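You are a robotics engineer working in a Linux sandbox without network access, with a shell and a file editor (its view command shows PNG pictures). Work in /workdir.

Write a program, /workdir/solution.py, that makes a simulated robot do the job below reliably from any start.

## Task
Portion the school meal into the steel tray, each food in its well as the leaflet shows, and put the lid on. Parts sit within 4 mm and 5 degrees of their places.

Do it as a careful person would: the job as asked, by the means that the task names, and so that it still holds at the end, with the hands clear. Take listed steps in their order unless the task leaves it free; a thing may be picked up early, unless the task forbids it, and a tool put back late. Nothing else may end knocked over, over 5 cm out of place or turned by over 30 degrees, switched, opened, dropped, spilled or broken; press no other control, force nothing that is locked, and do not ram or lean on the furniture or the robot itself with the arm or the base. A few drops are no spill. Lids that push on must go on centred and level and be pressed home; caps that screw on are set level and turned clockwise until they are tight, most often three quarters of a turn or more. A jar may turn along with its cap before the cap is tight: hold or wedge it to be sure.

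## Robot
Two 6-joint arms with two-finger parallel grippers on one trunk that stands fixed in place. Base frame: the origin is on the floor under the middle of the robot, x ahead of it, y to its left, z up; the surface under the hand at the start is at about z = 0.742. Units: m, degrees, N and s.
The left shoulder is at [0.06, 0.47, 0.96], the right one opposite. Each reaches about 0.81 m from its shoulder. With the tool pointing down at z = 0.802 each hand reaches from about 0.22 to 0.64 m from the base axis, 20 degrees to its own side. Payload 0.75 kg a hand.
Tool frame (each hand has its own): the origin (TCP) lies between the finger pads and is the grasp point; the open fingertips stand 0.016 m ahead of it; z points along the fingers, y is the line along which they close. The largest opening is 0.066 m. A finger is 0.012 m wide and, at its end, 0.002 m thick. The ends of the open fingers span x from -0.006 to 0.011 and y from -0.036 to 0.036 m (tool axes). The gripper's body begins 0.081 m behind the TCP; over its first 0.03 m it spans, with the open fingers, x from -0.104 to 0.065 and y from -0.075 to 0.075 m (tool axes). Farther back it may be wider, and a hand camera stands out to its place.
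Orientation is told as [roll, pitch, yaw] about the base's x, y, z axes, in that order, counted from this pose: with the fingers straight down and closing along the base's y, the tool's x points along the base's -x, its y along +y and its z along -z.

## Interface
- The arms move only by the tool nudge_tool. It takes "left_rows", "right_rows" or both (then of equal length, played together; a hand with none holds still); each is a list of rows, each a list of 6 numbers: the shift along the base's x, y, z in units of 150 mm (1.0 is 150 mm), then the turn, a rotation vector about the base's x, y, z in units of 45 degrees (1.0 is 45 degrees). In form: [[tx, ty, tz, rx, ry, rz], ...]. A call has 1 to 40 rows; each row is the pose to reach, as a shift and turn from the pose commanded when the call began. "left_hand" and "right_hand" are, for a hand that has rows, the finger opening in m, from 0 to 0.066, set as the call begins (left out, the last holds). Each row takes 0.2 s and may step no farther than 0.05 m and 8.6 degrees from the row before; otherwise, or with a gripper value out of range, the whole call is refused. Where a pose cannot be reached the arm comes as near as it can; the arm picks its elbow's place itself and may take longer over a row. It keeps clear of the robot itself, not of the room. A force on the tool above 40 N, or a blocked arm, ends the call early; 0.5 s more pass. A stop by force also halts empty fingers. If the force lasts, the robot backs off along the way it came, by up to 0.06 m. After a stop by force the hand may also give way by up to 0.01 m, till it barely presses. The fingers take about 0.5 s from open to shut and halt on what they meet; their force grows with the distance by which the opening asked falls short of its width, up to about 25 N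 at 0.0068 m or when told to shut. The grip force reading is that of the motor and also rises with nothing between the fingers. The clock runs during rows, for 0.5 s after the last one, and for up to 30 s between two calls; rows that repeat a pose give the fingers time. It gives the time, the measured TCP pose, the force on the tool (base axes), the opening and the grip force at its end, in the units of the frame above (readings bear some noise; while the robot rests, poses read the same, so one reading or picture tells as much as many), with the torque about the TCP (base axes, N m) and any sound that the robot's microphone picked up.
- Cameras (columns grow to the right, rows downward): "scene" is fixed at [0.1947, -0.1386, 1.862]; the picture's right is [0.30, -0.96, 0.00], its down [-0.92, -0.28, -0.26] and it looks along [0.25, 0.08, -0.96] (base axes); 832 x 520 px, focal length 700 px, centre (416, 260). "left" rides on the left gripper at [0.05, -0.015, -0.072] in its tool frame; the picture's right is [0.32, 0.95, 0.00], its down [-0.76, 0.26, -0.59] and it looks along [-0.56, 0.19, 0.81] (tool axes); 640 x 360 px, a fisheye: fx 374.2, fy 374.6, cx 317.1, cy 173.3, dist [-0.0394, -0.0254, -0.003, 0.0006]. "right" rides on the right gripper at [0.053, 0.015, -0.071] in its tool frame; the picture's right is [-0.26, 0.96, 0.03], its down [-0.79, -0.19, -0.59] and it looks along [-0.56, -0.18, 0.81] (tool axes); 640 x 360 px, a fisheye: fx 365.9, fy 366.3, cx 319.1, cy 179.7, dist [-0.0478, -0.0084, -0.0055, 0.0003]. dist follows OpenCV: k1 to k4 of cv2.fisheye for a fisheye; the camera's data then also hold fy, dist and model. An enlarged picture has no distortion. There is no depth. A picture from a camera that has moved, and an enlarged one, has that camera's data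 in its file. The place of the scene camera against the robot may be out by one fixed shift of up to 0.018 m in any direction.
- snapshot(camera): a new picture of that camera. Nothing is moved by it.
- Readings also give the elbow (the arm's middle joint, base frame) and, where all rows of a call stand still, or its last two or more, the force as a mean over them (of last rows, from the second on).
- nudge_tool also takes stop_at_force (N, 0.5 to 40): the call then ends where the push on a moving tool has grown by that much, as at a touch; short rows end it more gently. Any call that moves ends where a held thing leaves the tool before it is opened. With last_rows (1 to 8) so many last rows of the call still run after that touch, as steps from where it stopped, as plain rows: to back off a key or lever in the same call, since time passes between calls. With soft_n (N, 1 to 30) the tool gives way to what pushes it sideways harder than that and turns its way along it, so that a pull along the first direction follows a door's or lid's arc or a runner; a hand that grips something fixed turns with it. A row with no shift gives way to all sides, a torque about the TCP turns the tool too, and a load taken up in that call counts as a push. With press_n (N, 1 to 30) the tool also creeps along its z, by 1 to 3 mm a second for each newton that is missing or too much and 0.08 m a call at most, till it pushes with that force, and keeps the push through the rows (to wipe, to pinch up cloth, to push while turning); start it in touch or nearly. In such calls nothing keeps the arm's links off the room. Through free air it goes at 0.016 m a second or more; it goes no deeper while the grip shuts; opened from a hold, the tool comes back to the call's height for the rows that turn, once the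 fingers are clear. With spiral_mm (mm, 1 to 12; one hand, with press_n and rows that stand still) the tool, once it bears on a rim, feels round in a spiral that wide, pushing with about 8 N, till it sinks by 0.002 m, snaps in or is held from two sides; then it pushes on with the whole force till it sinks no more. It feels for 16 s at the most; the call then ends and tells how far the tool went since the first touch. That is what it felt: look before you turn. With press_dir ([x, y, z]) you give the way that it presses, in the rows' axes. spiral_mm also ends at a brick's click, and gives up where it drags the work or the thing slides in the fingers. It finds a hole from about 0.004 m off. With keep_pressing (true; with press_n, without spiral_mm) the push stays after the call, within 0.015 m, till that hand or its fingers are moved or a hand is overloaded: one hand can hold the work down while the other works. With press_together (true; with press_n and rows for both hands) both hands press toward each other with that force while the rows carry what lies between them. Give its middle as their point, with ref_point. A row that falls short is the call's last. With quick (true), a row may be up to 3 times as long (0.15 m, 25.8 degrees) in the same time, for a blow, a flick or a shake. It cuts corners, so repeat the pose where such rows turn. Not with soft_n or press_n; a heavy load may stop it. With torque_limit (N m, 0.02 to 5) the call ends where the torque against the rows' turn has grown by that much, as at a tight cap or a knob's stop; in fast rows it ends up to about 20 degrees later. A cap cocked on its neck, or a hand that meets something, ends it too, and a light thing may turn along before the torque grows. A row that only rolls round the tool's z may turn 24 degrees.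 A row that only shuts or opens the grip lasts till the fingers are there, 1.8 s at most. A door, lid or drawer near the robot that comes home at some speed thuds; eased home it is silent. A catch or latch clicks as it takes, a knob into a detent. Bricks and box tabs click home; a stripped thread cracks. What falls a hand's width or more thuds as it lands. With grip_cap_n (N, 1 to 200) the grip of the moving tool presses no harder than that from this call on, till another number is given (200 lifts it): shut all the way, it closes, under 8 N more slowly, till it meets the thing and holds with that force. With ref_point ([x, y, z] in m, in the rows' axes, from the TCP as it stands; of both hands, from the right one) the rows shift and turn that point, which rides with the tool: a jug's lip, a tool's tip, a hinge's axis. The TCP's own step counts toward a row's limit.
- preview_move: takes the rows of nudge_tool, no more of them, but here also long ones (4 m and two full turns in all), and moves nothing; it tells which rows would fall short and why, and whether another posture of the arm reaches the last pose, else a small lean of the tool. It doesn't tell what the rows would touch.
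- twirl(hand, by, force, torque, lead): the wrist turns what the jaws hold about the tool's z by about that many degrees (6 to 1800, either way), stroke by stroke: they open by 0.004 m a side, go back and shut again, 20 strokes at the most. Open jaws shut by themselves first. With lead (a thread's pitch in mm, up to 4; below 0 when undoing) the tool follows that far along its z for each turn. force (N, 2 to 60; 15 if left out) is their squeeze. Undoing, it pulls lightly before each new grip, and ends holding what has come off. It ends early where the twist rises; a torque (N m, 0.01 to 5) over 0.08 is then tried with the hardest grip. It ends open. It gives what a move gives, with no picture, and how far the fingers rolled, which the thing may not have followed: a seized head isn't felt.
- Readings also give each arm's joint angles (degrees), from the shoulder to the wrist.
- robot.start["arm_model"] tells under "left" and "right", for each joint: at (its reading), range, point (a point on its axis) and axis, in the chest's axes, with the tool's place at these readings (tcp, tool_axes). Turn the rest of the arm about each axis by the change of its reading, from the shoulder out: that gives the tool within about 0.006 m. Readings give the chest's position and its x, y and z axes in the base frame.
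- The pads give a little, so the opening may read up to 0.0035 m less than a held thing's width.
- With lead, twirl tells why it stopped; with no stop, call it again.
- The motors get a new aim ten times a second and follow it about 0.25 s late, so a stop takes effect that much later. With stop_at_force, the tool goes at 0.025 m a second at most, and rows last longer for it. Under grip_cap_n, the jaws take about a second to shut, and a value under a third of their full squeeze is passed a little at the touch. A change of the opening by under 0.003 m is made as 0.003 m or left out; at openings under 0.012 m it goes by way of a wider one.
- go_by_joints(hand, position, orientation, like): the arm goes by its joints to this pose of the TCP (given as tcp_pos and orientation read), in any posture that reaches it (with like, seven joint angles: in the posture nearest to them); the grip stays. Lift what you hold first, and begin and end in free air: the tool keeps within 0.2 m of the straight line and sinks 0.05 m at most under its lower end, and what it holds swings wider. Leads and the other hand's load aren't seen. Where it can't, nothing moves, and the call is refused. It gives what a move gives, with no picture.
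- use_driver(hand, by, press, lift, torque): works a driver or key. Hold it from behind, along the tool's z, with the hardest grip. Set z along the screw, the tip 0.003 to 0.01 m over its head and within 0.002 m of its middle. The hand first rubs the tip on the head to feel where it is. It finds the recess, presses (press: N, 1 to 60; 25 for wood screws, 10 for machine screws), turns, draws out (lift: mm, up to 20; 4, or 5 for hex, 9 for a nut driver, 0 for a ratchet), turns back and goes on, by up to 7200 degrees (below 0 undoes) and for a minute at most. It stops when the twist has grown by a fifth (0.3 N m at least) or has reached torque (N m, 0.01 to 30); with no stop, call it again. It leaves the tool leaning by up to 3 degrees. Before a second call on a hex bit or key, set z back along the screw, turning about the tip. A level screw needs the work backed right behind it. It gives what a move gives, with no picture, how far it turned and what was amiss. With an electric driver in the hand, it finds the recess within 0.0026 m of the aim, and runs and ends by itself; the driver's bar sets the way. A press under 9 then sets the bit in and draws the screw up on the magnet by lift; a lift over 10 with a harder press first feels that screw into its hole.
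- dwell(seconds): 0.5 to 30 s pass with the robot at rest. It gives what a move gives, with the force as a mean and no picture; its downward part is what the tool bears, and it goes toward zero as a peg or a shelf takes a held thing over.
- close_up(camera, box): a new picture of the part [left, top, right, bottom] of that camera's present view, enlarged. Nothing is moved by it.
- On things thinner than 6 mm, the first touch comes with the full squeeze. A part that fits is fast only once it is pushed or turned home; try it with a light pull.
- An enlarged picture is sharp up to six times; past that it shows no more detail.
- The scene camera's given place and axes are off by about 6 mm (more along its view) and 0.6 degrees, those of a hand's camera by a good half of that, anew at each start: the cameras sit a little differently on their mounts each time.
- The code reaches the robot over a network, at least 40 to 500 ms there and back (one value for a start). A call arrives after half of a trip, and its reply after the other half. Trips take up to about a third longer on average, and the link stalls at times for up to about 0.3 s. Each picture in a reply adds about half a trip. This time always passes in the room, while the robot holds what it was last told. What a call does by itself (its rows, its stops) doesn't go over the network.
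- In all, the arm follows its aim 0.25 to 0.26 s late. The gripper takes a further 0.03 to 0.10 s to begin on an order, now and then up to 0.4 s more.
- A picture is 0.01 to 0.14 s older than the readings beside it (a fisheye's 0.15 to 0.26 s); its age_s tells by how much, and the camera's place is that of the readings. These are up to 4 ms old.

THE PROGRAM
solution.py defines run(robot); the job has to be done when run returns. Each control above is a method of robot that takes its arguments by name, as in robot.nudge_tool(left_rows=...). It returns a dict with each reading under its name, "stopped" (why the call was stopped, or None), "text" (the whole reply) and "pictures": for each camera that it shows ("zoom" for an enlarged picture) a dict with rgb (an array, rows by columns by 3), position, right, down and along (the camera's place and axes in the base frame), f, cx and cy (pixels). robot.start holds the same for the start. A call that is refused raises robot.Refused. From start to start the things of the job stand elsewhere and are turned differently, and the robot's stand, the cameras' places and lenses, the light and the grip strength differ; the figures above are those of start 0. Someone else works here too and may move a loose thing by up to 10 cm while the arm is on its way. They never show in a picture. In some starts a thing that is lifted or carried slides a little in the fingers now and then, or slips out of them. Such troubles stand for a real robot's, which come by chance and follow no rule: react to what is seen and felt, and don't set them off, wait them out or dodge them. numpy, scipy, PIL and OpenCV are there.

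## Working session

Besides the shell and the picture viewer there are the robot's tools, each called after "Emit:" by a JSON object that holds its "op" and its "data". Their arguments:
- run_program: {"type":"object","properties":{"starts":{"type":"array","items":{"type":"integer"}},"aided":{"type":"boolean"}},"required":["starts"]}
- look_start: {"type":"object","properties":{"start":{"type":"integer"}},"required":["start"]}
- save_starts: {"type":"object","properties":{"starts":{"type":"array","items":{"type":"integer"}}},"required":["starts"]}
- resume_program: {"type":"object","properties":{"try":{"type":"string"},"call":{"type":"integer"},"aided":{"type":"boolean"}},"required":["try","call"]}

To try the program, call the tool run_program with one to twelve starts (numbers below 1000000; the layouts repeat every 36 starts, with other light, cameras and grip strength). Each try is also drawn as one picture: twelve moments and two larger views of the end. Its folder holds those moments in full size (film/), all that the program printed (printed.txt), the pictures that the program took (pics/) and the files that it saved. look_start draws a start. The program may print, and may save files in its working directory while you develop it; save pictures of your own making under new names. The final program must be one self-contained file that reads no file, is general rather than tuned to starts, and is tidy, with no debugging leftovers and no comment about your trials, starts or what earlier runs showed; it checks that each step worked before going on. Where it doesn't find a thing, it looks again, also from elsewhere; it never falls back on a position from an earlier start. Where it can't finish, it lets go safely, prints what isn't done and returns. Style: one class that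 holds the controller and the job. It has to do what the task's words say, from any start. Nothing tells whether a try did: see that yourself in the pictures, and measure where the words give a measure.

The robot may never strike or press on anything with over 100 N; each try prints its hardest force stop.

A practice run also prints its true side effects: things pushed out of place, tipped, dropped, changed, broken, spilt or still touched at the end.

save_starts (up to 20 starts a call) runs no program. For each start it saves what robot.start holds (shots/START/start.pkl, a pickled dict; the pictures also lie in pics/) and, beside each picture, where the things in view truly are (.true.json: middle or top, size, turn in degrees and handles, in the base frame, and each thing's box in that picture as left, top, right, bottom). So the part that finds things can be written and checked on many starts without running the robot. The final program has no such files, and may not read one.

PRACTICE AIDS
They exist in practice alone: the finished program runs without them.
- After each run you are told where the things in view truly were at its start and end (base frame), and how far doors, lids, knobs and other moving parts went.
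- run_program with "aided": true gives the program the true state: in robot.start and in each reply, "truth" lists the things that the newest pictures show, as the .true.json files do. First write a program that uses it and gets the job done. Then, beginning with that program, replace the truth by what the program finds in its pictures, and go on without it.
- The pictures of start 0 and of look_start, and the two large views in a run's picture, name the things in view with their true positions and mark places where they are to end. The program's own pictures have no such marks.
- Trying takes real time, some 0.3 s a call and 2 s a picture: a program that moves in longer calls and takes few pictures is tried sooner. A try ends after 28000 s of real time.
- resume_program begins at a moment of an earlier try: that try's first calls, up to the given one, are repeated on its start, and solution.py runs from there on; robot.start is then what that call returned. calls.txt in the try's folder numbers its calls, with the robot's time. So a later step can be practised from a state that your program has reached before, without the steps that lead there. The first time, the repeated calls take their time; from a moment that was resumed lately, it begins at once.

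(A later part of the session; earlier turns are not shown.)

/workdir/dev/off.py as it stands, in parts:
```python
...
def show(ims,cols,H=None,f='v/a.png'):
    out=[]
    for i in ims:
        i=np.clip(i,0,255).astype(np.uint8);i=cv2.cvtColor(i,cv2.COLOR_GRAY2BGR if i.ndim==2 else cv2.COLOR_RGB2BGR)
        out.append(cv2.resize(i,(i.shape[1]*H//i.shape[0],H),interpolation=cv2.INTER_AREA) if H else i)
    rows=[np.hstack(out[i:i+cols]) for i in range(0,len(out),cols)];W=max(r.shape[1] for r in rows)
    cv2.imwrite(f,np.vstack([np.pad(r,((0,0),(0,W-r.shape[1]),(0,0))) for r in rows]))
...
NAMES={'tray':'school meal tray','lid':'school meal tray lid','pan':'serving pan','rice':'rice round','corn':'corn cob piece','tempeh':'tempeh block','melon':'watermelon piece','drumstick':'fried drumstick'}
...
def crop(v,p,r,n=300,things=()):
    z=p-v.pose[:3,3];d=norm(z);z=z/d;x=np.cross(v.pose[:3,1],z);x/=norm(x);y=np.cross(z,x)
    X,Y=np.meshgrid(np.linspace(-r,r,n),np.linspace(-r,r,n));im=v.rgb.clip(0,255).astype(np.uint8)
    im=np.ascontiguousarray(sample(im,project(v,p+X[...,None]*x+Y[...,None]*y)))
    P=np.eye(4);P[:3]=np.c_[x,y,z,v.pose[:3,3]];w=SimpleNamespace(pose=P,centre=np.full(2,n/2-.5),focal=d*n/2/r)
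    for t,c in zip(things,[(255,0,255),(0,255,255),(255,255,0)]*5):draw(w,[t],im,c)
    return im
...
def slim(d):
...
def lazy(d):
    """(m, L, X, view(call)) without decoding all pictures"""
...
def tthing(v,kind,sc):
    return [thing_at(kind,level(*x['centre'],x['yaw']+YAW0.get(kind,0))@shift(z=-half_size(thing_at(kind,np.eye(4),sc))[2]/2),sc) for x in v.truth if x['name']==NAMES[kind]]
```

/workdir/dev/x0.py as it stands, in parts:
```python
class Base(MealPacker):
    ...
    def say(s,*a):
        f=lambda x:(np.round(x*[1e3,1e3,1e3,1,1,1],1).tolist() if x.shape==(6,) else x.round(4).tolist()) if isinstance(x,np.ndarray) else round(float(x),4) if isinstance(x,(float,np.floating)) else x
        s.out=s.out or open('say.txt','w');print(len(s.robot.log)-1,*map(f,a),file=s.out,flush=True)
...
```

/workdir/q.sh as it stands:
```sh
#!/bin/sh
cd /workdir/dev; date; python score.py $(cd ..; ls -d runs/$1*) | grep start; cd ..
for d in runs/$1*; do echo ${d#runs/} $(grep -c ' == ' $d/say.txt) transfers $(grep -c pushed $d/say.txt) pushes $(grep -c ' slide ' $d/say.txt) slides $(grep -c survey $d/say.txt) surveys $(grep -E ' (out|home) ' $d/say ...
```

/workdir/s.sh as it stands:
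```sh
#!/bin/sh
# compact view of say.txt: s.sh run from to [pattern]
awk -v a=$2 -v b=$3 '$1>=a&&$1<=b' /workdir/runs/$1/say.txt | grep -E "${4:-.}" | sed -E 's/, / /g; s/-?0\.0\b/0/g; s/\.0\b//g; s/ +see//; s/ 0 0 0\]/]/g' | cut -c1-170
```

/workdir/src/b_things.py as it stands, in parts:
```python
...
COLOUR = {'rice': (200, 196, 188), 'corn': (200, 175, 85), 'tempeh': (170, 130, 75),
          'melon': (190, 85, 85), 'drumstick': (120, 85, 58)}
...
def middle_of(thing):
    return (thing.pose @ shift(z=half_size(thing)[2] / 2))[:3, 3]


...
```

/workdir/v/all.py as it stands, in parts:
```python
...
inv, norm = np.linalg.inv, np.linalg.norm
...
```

Emit:
{"op": "run_program", "data": {"starts": [577,581,612,620,631,646], "aided": true}}

```text
start 577: the program ran to its end; ended at 1725 s after 657 calls; force stops 0; side effects: none; picture: runs/051_start577/film.png
truly, at the start (base frame, m): school meal tray middle [0.461, -0.2, 0.758], turned -74.0 degrees; rice round middle [0.333, 0.206, 0.758], turned 37.0 degrees; rice round middle [0.337, 0.151, 0.758], turned 144.0 degrees; rice round middle [0.339, 0.068, 0.758], turned -163.0 degrees; tempeh block middle [0.433, 0.223, 0.749], turned -17.0 degrees; tempeh block middle [0.438, 0.142, 0.749], turned 66.0 degrees; fried drumstick middle [0.515, 0.162, 0.755], turned 34.0 degrees; corn cob piece middle [0.413, 0.034, 0.758], turned 170.0 degrees; watermelon piece middle [0.511, 0.074, 0.752], turned -78.0 degrees; school meal tray lid middle [0.539, -0.507, 0.79], turned 156.0 degrees; serving pan middle [0.429, 0.133, 0.748], turned -88.0 degrees
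truly, at the end (base frame, m): school meal tray middle [0.465, -0.198, 0.758], turned -76.0 degrees; rice round middle [0.569, -0.214, 0.758], turned -7.0 degrees; rice round middle [0.48, -0.236, 0.758], turned 103.0 degrees; rice round middle [0.524, -0.225, 0.758], turned 5.0 degrees; tempeh block middle [0.454, -0.15, 0.748], turned -166.0 degrees; tempeh block middle [0.454, -0.15, 0.764], turned 12.0 degrees; fried drumstick middle [0.539, -0.129, 0.754], turned 13.0 degrees; corn cob piece middle [0.372, -0.17, 0.757], turned -175.0 degrees; watermelon piece middle [0.399, -0.255, 0.751], turned -75.0 degrees; school meal tray lid middle [0.465, -0.199, 0.782], turned 104.0 degrees
The meal is packed.

start 581: the program ran to its end; ended at 1376 s after 570 calls; force stops 0; side effects: none; picture: runs/051_start581/film.png
truly, at the start (base frame, m): school meal tray middle [0.375, -0.368, 0.771], turned -145.0 degrees; rice round middle [0.406, 0.073, 0.771], turned -120.0 degrees; rice round middle [0.369, 0.021, 0.771], turned 148.0 degrees; rice round middle [0.333, -0.069, 0.771], turned 22.0 degrees; tempeh block middle [0.489, 0.043, 0.761], turned -53.0 degrees; tempeh block middle [0.463, -0.037, 0.761], turned -170.0 degrees; fried drumstick middle [0.604, -0.023, 0.767], turned 74.0 degrees; corn cob piece middle [0.427, -0.112, 0.77], turned 130.0 degrees; watermelon piece middle [0.545, -0.095, 0.764], turned 78.0 degrees; school meal tray lid middle [0.318, -0.631, 0.805], turned -2.0 degrees; serving pan middle [0.476, -0.028, 0.759], turned -107.0 degrees; leaflet middle [0.733, -0.393, 0.886], turned -94.0 degrees
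truly, at the end (base frame, m): school meal tray middle [0.403, -0.335, 0.771], turned -107.0 degrees; rice round middle [0.487, -0.405, 0.771], turned -167.0 degrees; rice round middle [0.395, -0.378, 0.771], turned 100.0 degrees; rice round middle [0.442, -0.392, 0.771], turned -18.0 degrees; tempeh block middle [0.419, -0.287, 0.777], turned 163.0 degrees; tempeh block middle [0.42, -0.287, 0.76], turned 161.0 degrees; fried drumstick middle [0.504, -0.311, 0.767], turned -17.0 degrees; corn cob piece middle [0.332, -0.26, 0.77], turned -154.0 degrees; school meal tray lid middle [0.403, -0.337, 0.796], turned 74.0 degrees; lid stand middle [0.318, -0.649, 0.776], turned -116.0 degrees
The meal is packed.

start 612: the program ran to its end; ended at 2541 s after 1125 calls; force stops 0; side effects: none; picture: runs/051_start612/film.png
truly, at the start (base frame, m): school meal tray middle [0.436, -0.109, 0.765], turned -79.0 degrees; rice round middle [0.406, 0.309, 0.765], turned -38.0 degrees; rice round middle [0.41, 0.203, 0.765], turned 122.0 degrees; rice round middle [0.399, 0.138, 0.765], turned -16.0 degrees; tempeh block middle [0.484, 0.287, 0.755], turned 138.0 degrees; tempeh block middle [0.478, 0.216, 0.755], turned -167.0 degrees; fried drumstick middle [0.582, 0.239, 0.762], turned -34.0 degrees; corn cob piece middle [0.483, 0.148, 0.764], turned 17.0 degrees; watermelon piece middle [0.571, 0.16, 0.758], turned -85.0 degrees; school meal tray lid middle [0.431, -0.378, 0.797], turned 15.0 degrees; serving pan middle [0.49, 0.214, 0.754], turned -95.0 degrees; lid stand middle [0.429, -0.365, 0.769], turned -100.0 degrees; leaflet middle [0.762, -0.149, 0.886], turned -99.0 degrees
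truly, at the end (base frame, m): school meal tray middle [0.402, -0.069, 0.765], turned -103.0 degrees; rice round middle [0.487, -0.133, 0.764], turned -157.0 degrees; rice round middle [0.397, -0.111, 0.764], turned -118.0 degrees; rice round middle [0.441, -0.121, 0.764], turned -165.0 degrees; tempeh block middle [0.413, -0.018, 0.754], turned -13.0 degrees; tempeh block middle [0.414, -0.02, 0.77], turned -12.0 degrees; fried drumstick middle [0.498, -0.04, 0.761], turned -12.0 degrees; corn cob piece middle [0.331, 0.004, 0.763], turned -73.0 degrees; watermelon piece middle [0.314, -0.089, 0.757], turned -102.0 degrees; school meal tray lid middle [0.404, -0.07, 0.789], turned 77.0 degrees
The meal is packed.

start 620: the program ran to its end; ended at 2513 s after 1083 calls; force stops 0; side effects: none; picture: runs/051_start620/film.png
truly, at the start (base frame, m): school meal tray middle [0.454, -0.199, 0.759], turned 22.0 degrees; rice round middle [0.494, 0.079, 0.759], turned 106.0 degrees; rice round middle [0.396, 0.13, 0.759], turned 67.0 degrees; rice round middle [0.415, 0.065, 0.759], turned 88.0 degrees; tempeh block middle [0.497, 0.228, 0.749], turned 46.0 degrees; tempeh block middle [0.503, 0.156, 0.749], turned -81.0 degrees; fried drumstick middle [0.571, 0.122, 0.756], turned -53.0 degrees; corn cob piece middle [0.383, 0.202, 0.758], turned -70.0 degrees; watermelon piece middle [0.589, 0.196, 0.752], turned -169.0 degrees; school meal tray lid middle [0.529, -0.516, 0.791], turned 30.0 degrees; serving pan middle [0.502, 0.145, 0.748], turned -79.0 degrees
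truly, at the end (base frame, m): school meal tray middle [0.464, -0.179, 0.759], turned 27.0 degrees; rice round middle [0.457, -0.075, 0.758], turned 149.0 degrees; rice round middle [0.498, -0.157, 0.758], turned -40.0 degrees; rice round middle [0.477, -0.114, 0.758], turned 86.0 degrees; tempeh block middle [0.42, -0.203, 0.765], turned 116.0 degrees; tempeh block middle [0.418, -0.202, 0.749], turned 116.0 degrees; fried drumstick middle [0.383, -0.124, 0.755], turned 115.0 degrees; corn cob piece middle [0.459, -0.274, 0.757], turned -84.0 degrees; watermelon piece middle [0.536, -0.232, 0.752], turned 28.0 degrees; school meal tray lid middle [0.464, -0.176, 0.783], turned 27.0 degrees
Trouble: the rice is no longer where it was
The meal is packed.

start 631: the program ran to its end; ended at 1692 s after 645 calls; force stops 0; side effects: none; picture: runs/051_start631/film.png
truly, at the start (base frame, m): school meal tray middle [0.541, -0.209, 0.769], turned -47.0 degrees; rice round middle [0.328, 0.229, 0.769], turned -174.0 degrees; rice round middle [0.336, 0.134, 0.769], turned -119.0 degrees; rice round middle [0.375, 0.032, 0.769], turned -111.0 degrees; tempeh block middle [0.428, 0.264, 0.759], turned -126.0 degrees; tempeh block middle [0.448, 0.179, 0.759], turned 22.0 degrees; fried drumstick middle [0.511, 0.24, 0.766], turned 80.0 degrees; corn cob piece middle [0.452, 0.098, 0.768], turned 92.0 degrees; watermelon piece middle [0.555, 0.164, 0.762], turned -43.0 degrees; school meal tray lid middle [0.53, -0.501, 0.801], turned 96.0 degrees; serving pan middle [0.453, 0.163, 0.758], turned -72.0 degrees; serving glove box middle [0.777, 0.328, 0.777], turned -60.0 degrees
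truly, at the end (base frame, m): school meal tray middle [0.479, -0.191, 0.769], turned -48.0 degrees; rice round middle [0.581, -0.156, 0.768], turned 152.0 degrees; rice round middle [0.511, -0.219, 0.768], turned -135.0 degrees; rice round middle [0.545, -0.188, 0.768], turned -139.0 degrees; tempeh block middle [0.449, -0.155, 0.775], turned 41.0 degrees; tempeh block middle [0.448, -0.152, 0.758], turned -139.0 degrees; fried drumstick middle [0.513, -0.097, 0.765], turned 43.0 degrees; corn cob piece middle [0.385, -0.211, 0.767], turned 29.0 degrees; watermelon piece middle [0.447, -0.275, 0.762], turned -49.0 degrees; school meal tray lid middle [0.48, -0.193, 0.793], turned 132.0 degrees
The meal is packed.

start 646: the program ran to its end; ended at 1951 s after 739 calls; force stops 0; side effects: none; picture: runs/051_start646/film.png
truly, at the start (base frame, m): school meal tray middle [0.574, -0.132, 0.762], turned 97.0 degrees; rice round middle [0.457, 0.106, 0.762], turned 35.0 degrees; rice round middle [0.35, 0.15, 0.762], turned 19.0 degrees; rice round middle [0.367, 0.052, 0.762], turned 140.0 degrees; tempeh block middle [0.427, 0.232, 0.752], turned -50.0 degrees; tempeh block middle [0.429, 0.162, 0.752], turned 151.0 degrees; fried drumstick middle [0.5, 0.249, 0.759], turned 117.0 degrees; corn cob piece middle [0.338, 0.203, 0.761], turned -99.0 degrees; watermelon piece middle [0.523, 0.14, 0.756], turned 134.0 degrees; school meal tray lid middle [0.559, -0.491, 0.793], turned -64.0 degrees; serving pan middle [0.442, 0.175, 0.751], turned -75.0 degrees
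truly, at the end (base frame, m): school meal tray middle [0.481, -0.215, 0.762], turned 124.0 degrees; rice round middle [0.455, -0.185, 0.761], turned -165.0 degrees; rice round middle [0.382, -0.236, 0.761], turned -176.0 degrees; rice round middle [0.418, -0.211, 0.761], turned -81.0 degrees; tempeh block middle [0.507, -0.256, 0.752], turned 33.0 degrees; tempeh block middle [0.509, -0.256, 0.767], turned -146.0 degrees; fried drumstick middle [0.439, -0.301, 0.758], turned -146.0 degrees; corn cob piece middle [0.578, -0.208, 0.76], turned -131.0 degrees; watermelon piece middle [0.524, -0.14, 0.755], turned 124.0 degrees; school meal tray lid middle [0.48, -0.214, 0.785], turned -56.0 degrees
The meal is packed.
```

```bash
cd /workdir && ./q.sh 051; cat dev/score.py; rm -rf v/src_c11a; cp -r src v/src_c11a
```

```text
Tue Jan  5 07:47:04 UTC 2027
051_start577 r1.1 r1.4 r1.2 c1.4 t0.8/0 t0.8/2 m2.3/1 d2.6/1 l1.0/0
051_start581 r1.7 r0.5 r1.0 c1.0 t1.0/0 t1.7/2 m1.2/0 d2.5/0 l2.0/1
051_start612 r1.5 r0.5 r2.2 c5.6 t2.8/0 t0.8/1 m2.6/1 d1.5/1 l2.2/0
051_start620 r0.4 r1.1 r1.7 c1.4 t2.6/1 t3.1/1 m1.2/1 d0.2/2 l3.0/0
051_start631 r2.1 r0.6 r0.0 c1.9 t2.5/1 t2.7/1 m0.3/1 d1.6/1 l2.2/0
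051_start646 r1.4 r2.9 r2.3 c2.1 t1.3/1 t2.2/0 m2.0/0 d1.9/0 l1.4/0
051_start577 16 transfers 0 pushes 0 slides 2 surveys out [-1.9 -3.6 42.2 2.0] home [-0.2 -1.0 39.2]
051_start581 12 transfers 0 pushes 1 slides 2 surveys out [1.2 -0.7 41.0 1.0] home [0.6 -1.9 41.0 1.0]
051_start612 26 transfers 0 pushes 3 slides 3 surveys out [2.4 -1.5 39.6] home [2.2 -0.5 39.6]
051_start620 25 transfers 0 pushes 0 slides 5 surveys out [0.9 1.8 39.1] home [2.7 -1.4 39.1]
878 TROUBLE RuntimeError('the rice is no longer where it was') [('pack', 1987), ('portion', 1971), (
051_start631 15 transfers 0 pushes 1 slides 2 surveys out [-0.6 -2.2 39.3] home [-0.6 -2.2 39.3]
051_start646 17 transfers 0 pushes 1 slides 2 surveys out [0.3 -1.4 37.9] home [0.3 -1.4 37.9]
"""score.py runs...: last true food errors (aided logs);  score.py - : lines 'name tx ty tyaw; r x y; ...; l x y dz yaw' (mm) on stdin"""
from off import *
MENU=[('rice',51.6,-42.4,0),('rice',4.6,-42.4,0),('rice',98.2,-42.4,0),('corn',-85.8,49.4,0),('drumstick',87.8,48.6,0),('melon',-80.8,-41.7,0),('tempeh',0.5,49.5,0),('tempeh',0.5,49.5,16)]
def err(T,sc,k,x,y,yaw):
    r=inv(T)@level(x,y,0,yaw+YAW0.get(k,0))
    e=min((1e3*r[:2,3]-sc*np.array([a,b]) for kk,a,b,z in MENU if kk==k),key=norm) if k!='lid' else 1e3*r[:2,3]
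    return e,wrap(yaw_of(r),PERIOD[k])*(PERIOD[k]>15)
def line(E):return ' '.join('%s%.1f%s'%(k[0],norm(e),'/%.0f'%abs(a) if PERIOD[k]>15 else '') for k,e,a in E)
ALL=[]
if sys.argv[1]=='-':
    K={k[0]:k for k in list(COLOUR)+['lid']}
    for l in sys.stdin:
        p=[x.split() for x in l.split(';')];t=list(map(float,p[0][1:]));T=level(t[0]/1e3,t[1]/1e3,0,t[2]+90)
        d=sorted(glob.glob('runs/*_start'+p[0][0]))[-1]
        sc=pickle.load(open(d+'/world.pkl','rb'))['tray'].scale if os.path.exists(d+'/world.pkl') else [x for g in glob.glob('shots/%s/pics/*.true.json'%p[0][0]) for x in __import__('json').load(open(g))['things'] if x['name']==NAMES['tray']][0]['size'][1]/.285
        print(p[0][0],'sc%.3f'%sc,line([(K[q[0]],*err(T,sc,K[q[0]],float(q[1])/1e3,float(q[2])/1e3,float((q+[0])[3]))) for q in p[1:]]))
else:
  for d in sys.argv[1:]:
    R={}
    for n,kw,r in slim(d)['log']:
        if isinstance(r,str):continue
        t=[x for x in r['truth'] if x['name']==NAMES['tray']]
        if not t:continue
        T=true_pose('tray',t[0]);sc=t[0]['size'][1]/.285
        for k in list(COLOUR)+['lid']:
            c=[x for x in r['truth'] if x['name']==NAMES[k]]
            if len(c)==max(1,sum(kk==k for kk,*_ in MENU)):R[k]=[(k,*err(T,sc,k,*x['centre'][:2],x['yaw'])) for x in c]
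    E=sum(R.values(),[]);ALL+=E;print(d[5:],line(E))
  for k in COLOUR:
    A=np.array([[*e,a] for kk,e,a in ALL if kk==k and norm(e)<10]);print(k,len(A),A.mean(0).round(1),A.std(0).round(1))
```

```bash
cd /workdir/dev && python t85.py runs/051_start612 runs/051_start620; python t84.py runs/051_start612 runs/051_start620 | cut -c1-200; cat t85.py
```

```text
051_start612
   486 rice during drumstick [-2.5  0.1]>[-1.   0.8]
   542 rice during melon [-1.1 -1.4]>[-0.6  0.6]
   626 rice during melon [-0.6  0.6]>[-0.5 -1.2]
   652 corn during melon [-0.6 -0. ]>[-1.5 -1.7]
   878 tempeh during corn [0.3 1.9]>[-1.5  1.9]
   901 rice during corn [-1.   0.8]>[-2.6 -0.9]
   1064 corn during under [0.4 2.7]>[0.7 4.6]
   1064 melon during under [ 0.5 -0.4]>[0.1 1.6]
051_start620
   442 rice during melon [-0.5  1.8]>[-2.5  0.4]
   442 rice during melon [ 1.1 -0.8]>[-0.9 -1.4]
   442 rice during melon [-1.   0.9]>[-2.1 -1.6]
   550 rice during tempeh [-2.1 -1.6]>[-1.   0.9]
   570 rice during tempeh [-0.9 -1.4]>[ 0.7 -1.7]
   570 melon during tempeh [-1.7  2.1]>[-0.1  0.3]
   584 rice during tempeh [-2.5  0.4]>[-0.8  1.9]
   584 rice during tempeh [ 0.7 -1.7]>[0.8 0. ]
   586 corn during tempeh [ 0.1 -1.5]>[-0.6 -3.7]
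   759 rice during corn [-1.   0.9]>[-1.   3.5]
   759 tempeh during corn [0.9 1.1]>[-1.   2.3]
   759 tempeh during corn [-0.8 -0.4]>[-2.7  0.9]
   771 rice during corn [-0.8  1.9]>[-1.9  3.3]
   771 melon during corn [-0.1  0.3]>[-1.1  1.8]
   788 rice during corn [0.8 0. ]>[-1.   0.7]
   788 rice during corn [-1.   3.5]>[-2.4  2.5]
   788 melon during corn [-1.1  1.8]>[-1.3 -0.4]
   800 tempeh during corn [-1.   2.3]>[0.8 2.7]
   819 melon during corn [-1.3 -0.4]>[-1.8  2. ]
   1019 rice during under [-0.7 -1.3]>[0.1 0.4]
   1019 corn during under [1.3 1.3]>[ 1.3 -0.6]
   1025 melon during under [-1.8  2. ]>[-1.5 -0.3]
runs/051_start612
98 rice r c22 ln 36 meas [0.1 3.4]  true [1.  4.1] 
134 rice r c0 ln 0 meas [-1.6 -1.8]  true [-0.6 -1. ] 
163 rice r c0 ln 0 meas [ 0.4 -0.7]  true [1.3 0.1] 
209 rice r c12 ln 30 meas [ 0.5 -0.2]  true [1.3 0.9] 
262 rice r c14 ln 30 meas [-3.1  0.6]  true [-2.5  2.2] 
303 rice r c0 ln 0 meas [-0.9 -1.6]  true [-1.1 -1.4] 
331 corn l c1 ln 6 meas [-1.  -0.8]  true [-0.6 -0. ] 
411 drum r c48 ln 12 meas [0.8 2.7] 0 true [1.5 2.6] 0
446 drum r c43 ln 6 meas [-1.   1.4] -0 true [-0.1  1.1] 0
512 melo r c12 ln 18 meas [-2.9 -4. ] 6 true [-1.7 -3.1] 7
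546 melo r c1 ln 6 meas [-1.3 -2. ] 0 true [ 0.1 -0.9] 0
570 melo r c4 ln 0 meas [-3.4 -4.3] 1 true [-1.  -3.5] 1
599 melo r c4 ln 0 meas [-3.7 -3.4] 8 true [-1.5 -3.1] 8
630 melo r c4 ln 0 meas [-1.6 -1.4] 3 true [-0.2 -1.4] 4
656 temp l c9 ln 6 meas [-0.6  1.3] 0 true [0.3 1.9] 0
689 temp l c1 ln 6 meas [1. 0.] 1 true [1.6 0.1] 0
763 corn r c4 ln 6 meas [-5.  -0.8]  true [-3.9  1.4] 
809 corn r c1 ln 6 meas [-1.4 -3. ]  true [ 0.4 -0.4] 
858 corn r c4 ln 6 meas [-3.9 -2.7]  true [-2.7 -1.6] 
905 corn r c6 ln 0 meas [0.2 2.6]  true [0.4 2.7] 
941 melo r c4 ln 0 meas [-2.1 -3. ] 2 true [-1.5 -2.3] 1
970 melo r c1 ln 6 meas [-0.8 -0.2] 1 true [ 0.5 -0.4] 1
runs/051_start620
82 rice r c4 ln 18 meas [-0.8  1.5]  true [-1.8  1.3] 
113 rice r c13 ln 30 meas [ 0.7 -0.7]  true [ 1.1 -0.8] 
169 rice r c2 ln 12 meas [-0.8  0.1]  true [-1.   0.9] 
231 corn r c5 ln 12 meas [-0.7 -0.7]  true [ 0.1 -1.5] 
293 drum r c32 ln 13 meas [ 0.3 -2.5] 0 true [ 0.9 -1.5] 1
337 drum r c42 ln 6 meas [-0.5 -1.1] -1 true [-0.7 -0.9] -1
410 melo r c12 ln 18 meas [-3.3 -3.7] 3 true [-3.1 -3.9] 3
446 melo r c4 ln 0 meas [-1.8  0.5] 1 true [-1.7  2.1] 0
503 temp r c14 ln 12 meas [-0.1  2.8] -1 true [0.4 2.4] -1
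539 temp r c12 ln 0 meas [-2.2  2.5] -0 true [-1.8  1.9] 0
574 temp r c12 ln 6 meas [1.  1.5] -1 true [0.9 1.1] -2
636 temp r c3 ln 12 meas [-1.  -0.2] 0 true [-0.8 -0.4] -1
694 corn r c7 ln 6 meas [-3.3  1.5]  true [-2.7  1.5] 
738 corn r c4 ln 0 meas [-1.5  2. ]  true [-1.8  0.8] 
763 corn r c6 ln 0 meas [-1.   3.3]  true [-0.9  2. ] 
792 corn r c6 ln 0 meas [0.7 0.3]  true [1.3 1.3] 
852 rice r c2 ln 12 meas [1.5 0.4]  true [ 0.1 -0.2] 
927 rice r c1 ln 0 meas [-0.2 -0.1]  true [-0.7 -1.3] 
"""true moves of served foods (tray axes) that are not their own transfer"""
from off import *
exec(open('dev/score.py').read().split('def line')[0].split('import *')[1].replace('MENU','REF'))
for d in sys.argv[1:]:
    L=slim(d)['log'];S=[l.split() for l in open(d+'/say.txt')];T=[(int(l[0]),l[2] if l[1]=='==' else l[1]) for l in S if l[1] in('==','survey','under','slide','press','pushed','out')];last={};o=[]
    for i,(n,kw,r) in enumerate(L):
        if n!='close_up':continue
        t=[x for x in r['truth'] if x['name']==NAMES['tray']]
        if not t:continue
        P=true_pose('tray',t[0]);sc=t[0]['size'][1]/.285
        for j,(k,a,b,z) in enumerate(REF):
            for x in r['truth']:
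                if x['name']==NAMES[k]:
                    e=1e3*carry(inv(P),np.array(x['centre']))[0]-sc*np.array([a,b,z+12])
                    if norm(e[:2])<12 and (abs(e[2])<6 or k!='tempeh' and e[2]<15):
                        now=([q for c,q in T if c<i]or['-'])[-1]
                        if j in last and now!=k and norm(e[:2]-last[j])>1.7:o.append('%d %s during %s %s>%s'%(i,k,now,last[j].round(1),e[:2].round(1)));last[j]=e[:2]
                        if j not in last or now==k:last[j]=e[:2]
    print(d[5:],*o,sep='\n   ')
```

```bash
cd /workdir/dev && cat > t97.py <<'E'
from off import *
d,k=sys.argv[1:3];L=slim(d)['log'];last=None;tm=0
for i,(n,kw,r) in enumerate(L):
    if isinstance(r,str):continue
    tm=r.get('time_s',tm)
    if n!='close_up' or i<int(sys.argv[3]):continue
    t=[x for x in r['truth'] if x['name']==NAMES['tray']];c=[x for x in r['truth'] if x['name']==NAMES[k]]
    if not(t and c):continue
    now=(tuple(np.round(np.array(t[0]['centre'][:2])*1e3).astype(int).tolist()),t[0]['yaw'],tuple(np.round(np.array(c[0]['centre'])*1e3).astype(int).tolist()),c[0]['yaw'],c[0]['tilt'])
    if now!=last:print(i,int(tm),*now)
    last=now
E
python t97.py runs/051_start612 corn 325; python t97.py runs/051_start620 corn 225; cd ..; ./s.sh 051_start612 695 1125 'corn|survey|under|down|hooked|low|rim|out|home|==' | cut -c1-150
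```

```text
329 822 (383, -80) -93.0 (483, 148, 764) 17.0 0
341 859 (383, -80) -93.0 (484, 149, 764) 18.0 0
343 863 (383, -80) -93.0 (298, -26, 821) 20.0 0
358 886 (383, -80) -93.0 (299, -26, 763) 21.0 0
442 1110 (381, -85) -94.0 (298, -30, 763) 20.0 0
464 1148 (383, -84) -94.0 (299, -29, 763) 20.0 0
466 1151 (382, -85) -94.0 (299, -30, 763) 20.0 0
486 1177 (381, -88) -95.0 (299, -31, 763) 19.0 0
542 1308 (383, -85) -96.0 (301, -27, 763) 18.0 0
578 1376 (385, -82) -97.0 (304, -23, 763) 18.0 0
608 1426 (387, -81) -97.0 (306, -21, 763) 17.0 0
626 1452 (388, -77) -98.0 (308, -17, 763) 16.0 0
638 1476 (388, -77) -98.0 (309, -16, 763) 16.0 0
652 1497 (389, -75) -99.0 (310, -14, 763) 16.0 0
688 1575 (389, -76) -98.0 (309, -15, 763) 16.0 0
781 1825 (393, -76) -99.0 (314, -13, 763) 16.0 0
783 1830 (393, -76) -99.0 (313, -12, 813) 105.0 0
805 1860 (393, -77) -98.0 (311, -14, 763) 106.0 0
829 1903 (395, -75) -99.0 (313, -11, 763) 107.0 0
831 1908 (395, -75) -99.0 (320, -18, 811) -163.0 1
854 1940 (395, -74) -99.0 (318, -12, 763) -161.0 0
878 1981 (396, -74) -100.0 (319, -12, 763) -161.0 0
880 1984 (396, -74) -100.0 (321, -15, 811) -147.0 1
901 2012 (399, -70) -101.0 (321, -6, 763) -147.0 0
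916 2042 (400, -71) -101.0 (321, -6, 763) -146.0 0
918 2046 (400, -71) -101.0 (331, -7, 817) -71.0 0
940 2077 (400, -70) -102.0 (327, -1, 763) -71.0 0
951 2098 (401, -69) -102.0 (328, 0, 763) -71.0 0
965 2119 (402, -68) -102.0 (329, 1, 763) -71.0 0
979 2149 (402, -68) -102.0 (330, 2, 763) -71.0 0
994 2171 (403, -66) -103.0 (331, 4, 763) -72.0 0
1060 2368 (402, -68) -103.0 (331, 2, 763) -72.0 0
1064 2375 (402, -69) -103.0 (331, 3, 763) -73.0 0
1120 2525 (402, -69) -103.0 (331, 4, 763) -73.0 0
231 587 (454, -200) 22.0 (416, 45, 758) -78.0 0
240 623 (454, -200) 22.0 (416, 44, 758) -78.0 0
243 634 (454, -200) 22.0 (440, -297, 815) -67.0 0
257 658 (454, -200) 22.0 (442, -295, 757) -66.0 0
357 864 (455, -198) 22.0 (443, -294, 757) -67.0 0
381 900 (451, -199) 23.0 (441, -294, 757) -66.0 0
442 1034 (448, -198) 23.0 (438, -294, 757) -66.0 0
455 1060 (449, -198) 23.0 (438, -294, 757) -66.0 0
475 1089 (448, -198) 23.0 (437, -294, 757) -66.0 0
535 1224 (450, -197) 23.0 (439, -293, 757) -66.0 0
550 1253 (452, -196) 22.0 (441, -292, 757) -66.0 0
570 1285 (451, -197) 22.0 (440, -292, 757) -66.0 0
584 1310 (454, -195) 23.0 (445, -290, 757) -66.0 0
586 1312 (453, -195) 23.0 (445, -290, 757) -65.0 0
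604 1341 (455, -194) 23.0 (447, -289, 757) -66.0 0
711 1608 (455, -191) 23.0 (447, -288, 758) -66.0 0
713 1614 (455, -191) 23.0 (439, -291, 808) -170.0 1
734 1647 (456, -191) 23.0 (444, -290, 757) -171.0 0
745 1672 (455, -191) 23.0 (444, -290, 758) -171.0 0
747 1677 (455, -191) 23.0 (443, -284, 814) -81.0 1
759 1696 (458, -187) 24.0 (448, -285, 757) -80.0 0
771 1720 (460, -186) 25.0 (448, -286, 758) -80.0 0
773 1722 (460, -186) 25.0 (448, -280, 811) -80.0 1
788 1746 (461, -183) 26.0 (453, -281, 757) -84.0 0
800 1770 (462, -183) 27.0 (454, -282, 758) -84.0 0
802 1772 (462, -183) 27.0 (455, -279, 812) -84.0 0
819 1797 (465, -180) 28.0 (460, -276, 757) -84.0 0
939 2134 (464, -181) 28.0 (460, -276, 757) -83.0 0
1019 2350 (464, -179) 27.0 (459, -274, 757) -84.0 0
1025 2360 (463, -179) 27.0 (459, -274, 757) -84.0 0
1050 2442 (464, -179) 27.0 (459, -274, 757) -84.0 0
707 down [0.6 -0.1 0 0.1 0.1 0]
737 survey
760 corn m0.92 s1.00 [-1.6 -0.8 0] err [1.2 0.6 -0.5]
763 == corn right 3.7798 lean 6
765 corn m0.94 s1.00 [0.6 0.4 -0.3] err [0.6 0.2 -0.2]
781 corn m0.54 s0.74 [3.1 2.2 0.2] err [1.9 0.6 -0.4]
785 corn m0.95 s0.72 [-2.3 2 3.7 -0.4 0.4 0] err [1.8 2.2 -3.5]
799 down [0.5 0.1 -0.2 0.2 0.3 0.2]
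806 corn m0.91 s1.00 [-5 -0.4 0] err [0.6 0.2 -0.5]
809 corn m0.93 s2.00 [-5.1 0 0] err [0.8 -0.2 -0.5]
809 == corn right 0.7817 lean 6
812 corn m0.93 s1.00 [0 0.2 -0.2] err [0.7 -0.4 -0.3]
829 corn m0.86 s0.71 [2.9 2.1 0.3] err [0 -0.5 -0.7]
833 corn m0.92 s0.74 [1.4 -2.2 3.5 0 -0.4 0] err [1.1 1.5 -4.4 1 0 0]
848 down [1 0.5 1.1 0.2 0.1 0]
855 corn m0.96 s1.00 [-3.3 -2.7 0] err [0.9 0.9 -0.5]
858 corn m0.91 s2.00 [-3.4 -2.7 0] err [0.9 0.9 -0.5]
858 == corn right 3.8843 lean 6
860 corn m0.94 s1.00 [-0.7 0.7 0.4] err [1.6 0.2 -0.9]
878 corn m0.89 s0.78 [0.2 -0.1 0.2] err [2.3 0 -1.1]
882 corn m0.92 s0.77 [0.4 -2 2.5 -0.9 -0.1 0] err [1 1.8 -3.5 1 0 0]
895 down [0.9 0.9 1.8 0.2 -0.2 0.1]
902 corn m0.86 s1.00 [-5.7 -3.1 0] err [0.7 -0.3 -0.5]
905 corn m0.90 s2.00 [-5.9 -2.9 0] err [0.9 -0.5 -0.5]
905 == corn right 6.3745 lean 0
907 corn m0.91 s1.00 [0 0.2 0.1] err [0.9 -0.7 -0.6]
916 corn m0.86 s0.74 [0.5 0.1 0.1] err [-0.1 -0.9 -0.7]
920 corn m0.88 s0.74 [1.4 -2.4 2.4 0 -0.5 0] err [1.3 0.6 -2.7]
934 down [0.6 -0.2 1.2 0.4 0.2 0]
941 corn m0.91 s1.00 [-0.8 1 0] err [0.3 0.6 -0.5]
941 == melon right 3.6697 lean 0
959 down [-0.4 -0.4 0.9 -0.3 0.1 0]
970 == melon right 1.1265 lean 6
988 down [0.1 -0.3 0.8 0.2 -0.3 0.2]
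995 survey
1019 corn m0.91 s1.00 [-0.9 -1.1 0] err [0.5 -0.3 -0.5]
1036 under 83.8311 27.4545 None [-0.1 0.1088] 15 0 False [42 20] [30 19 21]
1040 under 83.8311 5.0909 5.0909 [-0.1 0.1088] 15 0 False [42 20] [30 19 21]
1058 down [0.3 16.5 72.6 21 0 0] tray [0 0 0 0 0 -0.4]
1060 hooked [-0.4 6.1 75.6 20 0 0] tray [-1 -2 0 0 0 -0.4]
1064 low [1 0.2 55.6 9 0 0] tray [-1 -3 0 0 0 -0.4]
1066 rim [2.4 -1.5 39.6] tray [-1 -3 0 0 0 -0.4]
1069 out [2.4 -1.5 39.6] tray [-1 -3 0 0 0 -0.4]
1121 home [2.2 -0.5 39.6] tray [-1.4 2 0 0 0 -0.4]
```

```bash
cd /workdir/dev && cat t92.py; cd ..; for r in 050 051; do python dev/t92.py $r; done
```

```text
import glob,re,sys,numpy as np
for f in sorted(sum([glob.glob('/workdir/runs/%s*/say.txt'%a) for a in sys.argv[1:]],[])):
    S={}
    for l in open(f):
        p=l.split()
        if p[1] in('under','down','hooked','low','out') and 'out' not in S:S[p[1]]=l
    if len(S)<5 or 'tray' not in S['down']:continue
    g=lambda k:[np.array(eval(x)) for x in re.findall(r'\[[^\]]*\]',S[k])]
    u=g('under');h=re.search(r'\] (-?\d+) (\d+) (\w)',S['under']).groups();mv=lambda a,b:'%.0f/%.0f'%(np.linalg.norm((g(a)[1]-g(b)[1])[:2]),abs(g(a)[1][5]-g(b)[1][5]))
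    print(f.split('/')[3][9:],'%s%.0f'%('LS'[int(np.abs(u[0]).max()>.13)],1e3*np.abs(u[0]).min()),*h,'st%d'%u[-1][0],'|',mv('down','hooked'),mv('hooked','low'),mv('low','out'),'| out',g('out')[0][[0,1,3]].round().astype(int))
576 L80 45 0 F st30 | 8/0 1/0 0/0 | out [ 2 -2  0]
577 L80 -15 180 T st20 | 2/0 0/0 0/0 | out [-2 -1  0]
581 L80 15 0 F st30 | 3/1 0/0 0/0 | out [ 3 -1  0]
597 S40 -15 0 F st30 | 5/0 0/0 0/0 | out [7 0 1]
601 S0 0 0 F st30 | 4/1 0/0 0/0 | out [-1 -2  0]
605 L20 -30 0 F st20 | 3/0 0/0 0/0 | out [3 2 0]
577 L80 30 180 T st28 | 3/1 0/0 0/0 | out [-2 -4  2]
581 L100 30 180 F st20 | 2/0 0/0 0/0 | out [ 1 -1  0]
612 L100 15 0 F st30 | 2/0 1/0 0/0 | out [ 2 -2  0]
620 S40 15 180 F st28 | 2/1 0/0 1/0 | out [1 2 0]
631 S60 15 0 F st20 | 10/0 0/0 0/0 | out [-1 -2  0]
646 S0 0 0 T st28 | 9/1 0/0 0/0 | out [ 0 -1  0]
```

```bash
cd /workdir/dev && cat > t98.py <<'E'
"""mean shift of the foods against the tray during the lid's stages"""
from off import *
for d in sorted(sum([glob.glob('runs/%s*'%a) for a in sys.argv[1:]],[])):
    S={}
    for l in open(d+'/say.txt'):
        p=l.split()
        if p[1] in('under','hooked','low','rim','out','home') or p[1]=='down' and 'tray' in l:S[p[1]]=int(p[0]),l
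    if len(S)<7:continue
    L=slim(d)['log']
    def state(i):
        r=L[i][2]['truth'];t=[x for x in r if x['name']==NAMES['tray']]
        return (np.array(t[0]['centre']) if t else None),[(x['name'],np.array(x['centre'])) for x in r if x['name'] in [NAMES[k] for k in COLOUR] and t and norm(np.subtract(x['centre'],t[0]['centre']))<.15]
    def mv(a,b):
        (ta,fa),(tb,fb)=state(S[a][0]),state(S[b][0])
        if not fa or not fb:return '-'
        D=[min((q-p-(tb-ta) for m,q in fb if m==n),key=norm,default=np.ones(3)) for n,p in fa];D=1e3*np.array([x for x in D if norm(x)<.015])
        return '%2.0f:%.1f/%.1f'%(1e3*norm(tb-ta),norm(D.mean(0)),norm(D-D.mean(0),axis=1).max())
    u=S['under'][1];import re
    print(d[5:].replace('start','').ljust(8),'LS'[int(np.abs(eval(re.findall(r'\[[^\]]*\]',u)[0])).max()>.13)],u.split('[')[-1][:2],*[mv(a,b) for a,b in (('down','hooked'),('hooked','low'),('low','out'),('out','home'),('down','home'))],sep=' | ')
E
python t98.py 03 04 05
```

```text
030_105  | L | 20 |  5:0.6/2.0 |  0:0.0/0.0 |  0:0.3/1.2 |  5:0.6/0.9 |  3:0.4/1.8
032_149  | L | 20 |  2:0.9/0.9 |  0:0.0/0.0 |  1:1.0/0.0 |  2:0.5/0.5 |  2:0.4/1.0
032_165  | S | 38 |  6:0.4/1.3 |  0:0.0/0.0 |  0:0.0/0.0 |  3:0.4/0.6 |  5:0.6/1.6
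032_169  | S | 20 |  5:0.2/2.1 |  0:0.0/0.0 |  0:0.1/0.9 |  8:0.9/1.9 |  9:0.8/0.8
032_173  | L | 20 |  3:0.4/1.8 |  0:0.0/0.0 |  0:0.1/0.9 |  6:0.6/0.8 |  5:0.9/1.3
032_179  | L | 38 |  6:0.6/0.8 |  0:0.1/0.9 |  0:0.0/0.0 |  4:0.3/0.9 | 10:0.3/1.5
038_220  | S | 28 |  0:0.3/0.8 |  0:0.0/0.0 |  0:0.0/0.0 |  8:0.5/1.5 |  8:0.6/1.6
038_237  | S | 30 |  3:0.9/1.5 |  0:0.0/0.0 |  0:0.0/0.0 |  3:0.8/1.1 |  2:0.1/1.5
039_290  | S | 20 |  0:0.4/0.6 |  0:0.2/0.9 |  0:0.1/0.9 |  7:0.5/1.2 |  7:0.8/0.8
039_295  | L | 20 |  1:1.0/1.6 |  0:0.0/0.0 | 17:0.5/5.5 | 32:1.3/5.4 | 14:1.5/11.6
039_297  | L | 20 |  4:0.6/0.9 |  0:0.0/0.0 | 18:0.5/3.9 | 36:0.6/1.6 | 16:0.5/4.9
039_302  | S | 20 |  5:0.3/1.2 |  0:0.0/0.0 | 15:0.1/1.1 | 28:0.2/3.0 |  9:0.6/3.7
039_305  | L | 30 |  5:0.6/0.6 |  0:0.0/0.0 |  0:0.0/0.0 |  3:0.4/1.8 |  7:0.5/1.4
039_314  | L | 28 |  5:0.1/0.9 |  0:0.3/0.8 |  0:0.0/0.0 | 17:0.4/2.6 | 11:0.5/2.5
040_301  | S | 20 |  2:0.7/1.4 |  0:0.3/0.8 |  0:0.0/0.0 |  0:0.1/0.9 |  2:1.1/1.4
040_303  | S | 20 |  4:0.3/0.9 |  0:0.1/0.9 |  0:0.0/0.0 |  0:0.0/0.0 |  4:0.2/0.9
040_316  | S | 20 |  1:0.5/0.9 |  0:0.0/0.0 |  0:0.0/0.0 |  0:0.0/0.0 |  1:0.5/0.9
040_318  | L | 28 |  1:0.8/0.8 |  1:1.0/0.9 |  0:0.0/0.0 |  0:0.1/0.9 |  0:0.5/1.3
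042_12   | L | 28 |  0:0.0/0.0 |  0:0.0/0.0 |  0:0.0/0.0 |  0:0.0/0.0 |  0:0.0/0.0
042_27   | S | 28 |  4:0.1/1.3 |  1:1.0/0.0 |  1:1.0/0.0 |  8:0.8/1.0 | 12:1.0/2.0
042_299  | S | 20 |  0:0.0/0.0 |  0:0.0/0.0 |  0:0.0/0.0 |  4:0.9/1.3 |  4:0.9/1.3
042_35   | L | 30 |  5:0.5/1.4 |  0:0.0/0.0 |  0:0.0/0.0 |  6:0.2/1.1 | 11:0.3/2.1
042_400  | S | 28 |  3:0.7/1.4 |  0:0.0/0.0 |  0:0.0/0.0 |  3:0.8/1.3 |  4:0.3/1.8
043_2    | S | 20 |  2:0.7/0.9 |  0:0.0/0.0 |  0:0.1/0.9 |  0:0.2/0.9 |  2:0.8/0.8
043_507  | S | 30 |  1:0.3/0.9 |  0:0.0/0.0 |  0:0.0/0.0 |  0:0.4/0.6 |  1:0.2/0.9
043_510  | S | 20 |  2:0.2/1.3 |  0:0.0/0.0 | 20:0.3/2.0 |  0:0.0/0.0 | 22:0.5/1.5
043_512  | S | 28 |  0:0.0/0.0 |  0:0.1/0.9 |  0:0.0/0.0 |  0:0.1/0.9 |  0:0.0/0.0
043_514  | S | 28 |  4:0.3/0.9 |  0:0.0/0.0 |  0:0.0/0.0 |  0:0.0/0.0 |  4:0.3/0.9
043_522  | L | 20 |  4:0.9/0.7 |  1:0.9/0.9 |  1:0.9/0.9 |  1:0.9/0.9 |  3:0.9/0.9
044_523  | S | 20 |  3:0.8/1.3 |  0:0.1/0.9 | 20:1.1/1.1 |  0:0.2/1.2 | 23:0.0/1.0
044_524  | L | 28 |  2:0.9/1.3 |  0:0.1/0.9 |  0:0.1/0.9 |  4:0.3/1.3 |  6:1.0/2.0
044_526  | L | 20 |  3:0.6/1.6 |  0:0.0/0.0 | 17:0.7/5.8 |  0:0.1/0.9 | 20:1.3/7.0
044_527  | S | 28 |  7:1.1/1.1 |  0:0.1/0.9 |  0:0.0/0.0 |  1:1.0/0.8 |  8:0.5/1.0
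044_528  | S | 20 |  4:0.1/1.0 |  0:0.1/0.9 |  0:0.0/0.0 |  0:0.1/0.9 |  4:0.1/1.0
045_535  | L | 28 |  1:0.5/1.4 |  0:0.3/1.0 |  0:0.0/0.0 |  0:0.0/0.0 |  1:0.4/1.6
045_536  | L | 30 |  0:0.9/0.9 |  1:1.0/0.0 |  1:1.0/0.0 |  0:0.0/0.0 |  0:0.9/0.9
045_537  | L | 20 |  1:0.4/1.1 |  0:0.2/0.9 |  0:0.1/0.9 |  0:0.1/0.9 |  1:0.1/1.0
045_538  | L | 20 |  0:0.3/0.9 |  0:0.0/0.0 |  0:0.0/0.0 |  0:0.0/0.0 |  0:0.3/0.9
045_540  | L | 30 |  0:0.0/0.0 |  9:5.9/19.2 |  0:0.0/0.0 |  1:0.9/0.9 |  8:5.0/18.4
045_545  | L | 20 |  0:0.6/1.0 |  0:0.1/0.9 |  0:0.0/0.0 |  0:0.4/1.1 |  0:0.6/0.8Traceback (most recent call last):
  File "/workdir/dev/t98.py", line 5, in <module>
    for l in open(d+'/say.txt'):
             ~~~~^^^^^^^^^^^^^^
FileNotFoundError: [Errno 2] No such file or directory: 'runs/046_start540/say.txt'
```

```bash
cd /workdir/dev && python t98.py 05; cat > t99.py <<'E'
from off import *
d=sys.argv[1];L=slim(d)['log']
for i in range(int(sys.argv[2]),int(sys.argv[3])):
    n,kw,r=L[i]
    if n=='close_up':print(i,*['%s(%d %d %d)'%(x['name'].split()[-1 if 'tray' in x['name'] else 0][:2],*np.round(1e3*np.array(x['centre'][:2])),x['yaw']) for x in r['truth'] if x['name'] in NAMES.values() and 'pan' not in x['name']])
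E
python t99.py runs/051_start612 1056 1071;python t99.py runs/051_start612 1119 1123;  python t99.py runs/044_start526 0 0; cat > t100.py <<'E'
from off import *
m,L,X,view=lazy('runs/051_start612')
ims=[]
for i in (1058,1060,1064,1066):
    v=view(i);t=tthing(v,'tray',1)[0];ims.append(crop(v,middle_of(t)+[0,-.03,0],.22,500))
show(ims,2)
E
python t100.py
```

```text
050_576  | L | 30 |  8:0.9/0.9 |  1:1.0/1.0 |  0:0.0/0.0 |  1:0.9/0.9 |  8:1.0/2.2
050_577  | L | 20 |  2:0.3/2.0 |  0:0.1/0.9 |  0:0.0/0.0 |  0:0.1/0.9 |  2:0.3/2.0
050_581  | L | 30 |  3:0.5/1.1 |  0:0.0/0.0 |  0:0.0/0.0 |  0:0.5/0.5 |  3:0.7/0.7
050_597  | S | 30 |  5:1.1/0.8 |  0:0.0/0.0 |  0:0.0/0.0 |  1:1.0/1.1 |  6:0.4/1.2
050_601  | S | 30 |  4:0.7/1.0 |  0:0.0/0.0 |  0:0.0/0.0 |  1:0.9/0.9 |  4:0.4/1.1
050_605  | L | 20 |  3:0.0/0.0 |  0:0.0/0.0 |  0:0.0/0.0 |  0:0.0/0.0 |  3:0.0/0.0
051_577  | L | 28 |  3:0.4/1.8 |  0:0.0/0.0 |  0:0.0/0.0 |  0:0.3/0.9 |  3:0.3/1.8
051_581  | L | 20 |  2:0.4/0.6 |  0:0.0/0.0 |  0:0.1/0.9 |  0:0.1/0.9 |  2:0.4/0.6
051_612  | L | 30 |  2:0.2/1.4 |  1:1.2/0.9 |  0:0.0/0.0 |  0:0.4/1.0 |  3:1.4/1.9
051_620  | S | 28 |  2:0.5/1.1 |  0:0.0/0.0 |  1:1.0/0.0 |  1:1.0/0.0 |  2:0.5/1.1
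051_631  | S | 20 | 10:0.4/1.4 |  0:0.0/0.0 |  0:0.0/0.0 |  0:0.1/0.9 | 10:0.5/1.0
051_646  | S | 28 |  9:0.4/1.6 |  0:0.0/0.0 |  0:0.0/0.0 |  0:0.0/0.0 |  9:0.4/1.6
1058 tr(403 -66 -103) ri(489 -130 -156) ri(399 -109 -117) ri(442 -119 -164) te(413 -17 -12) te(415 -18 -11) fr(499 -37 -12) co(331 4 -72) wa(315 -89 -102) li(407 -50 77)
1060 tr(402 -68 -103) ri(487 -133 -157) ri(398 -111 -118) ri(441 -121 -164) te(413 -19 -13) te(414 -20 -12) fr(498 -40 -12) co(331 2 -72) wa(314 -90 -103) li(403 -62 77)
1064 tr(402 -69 -103) ri(487 -133 -157) ri(397 -111 -118) ri(440 -121 -165) te(413 -19 -13) te(414 -20 -12) fr(498 -40 -12) co(331 3 -73) wa(314 -90 -102) li(403 -69 77)
1066 tr(402 -69 -103) ri(487 -133 -157) ri(397 -111 -118) ri(440 -121 -165) te(413 -19 -13) te(414 -20 -12) fr(498 -40 -12) co(331 3 -73) wa(314 -90 -102) li(404 -71 77)
1068 tr(402 -69 -103) ri(487 -133 -157) ri(397 -111 -118) ri(440 -121 -165) te(413 -19 -13) te(414 -20 -12) fr(498 -40 -12) co(331 3 -73) wa(314 -90 -102) li(404 -71 77)
1069 tr(402 -69 -103) ri(487 -133 -157) ri(397 -111 -118) ri(440 -121 -165) te(413 -19 -13) te(414 -20 -12) fr(498 -40 -12) co(331 3 -73) wa(314 -90 -102) li(404 -71 77)
1120 tr(402 -69 -103) ri(487 -133 -157) ri(397 -111 -118) ri(441 -121 -165) te(413 -18 -13) te(414 -20 -12) fr(498 -40 -12) co(331 4 -73) wa(314 -89 -102) li(404 -70 77)
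1121 tr(402 -69 -103) ri(487 -133 -157) ri(397 -111 -118) ri(441 -121 -165) te(413 -18 -13) te(414 -20 -12) fr(498 -40 -12) co(331 4 -73) wa(314 -89 -102) li(404 -70 77)
```

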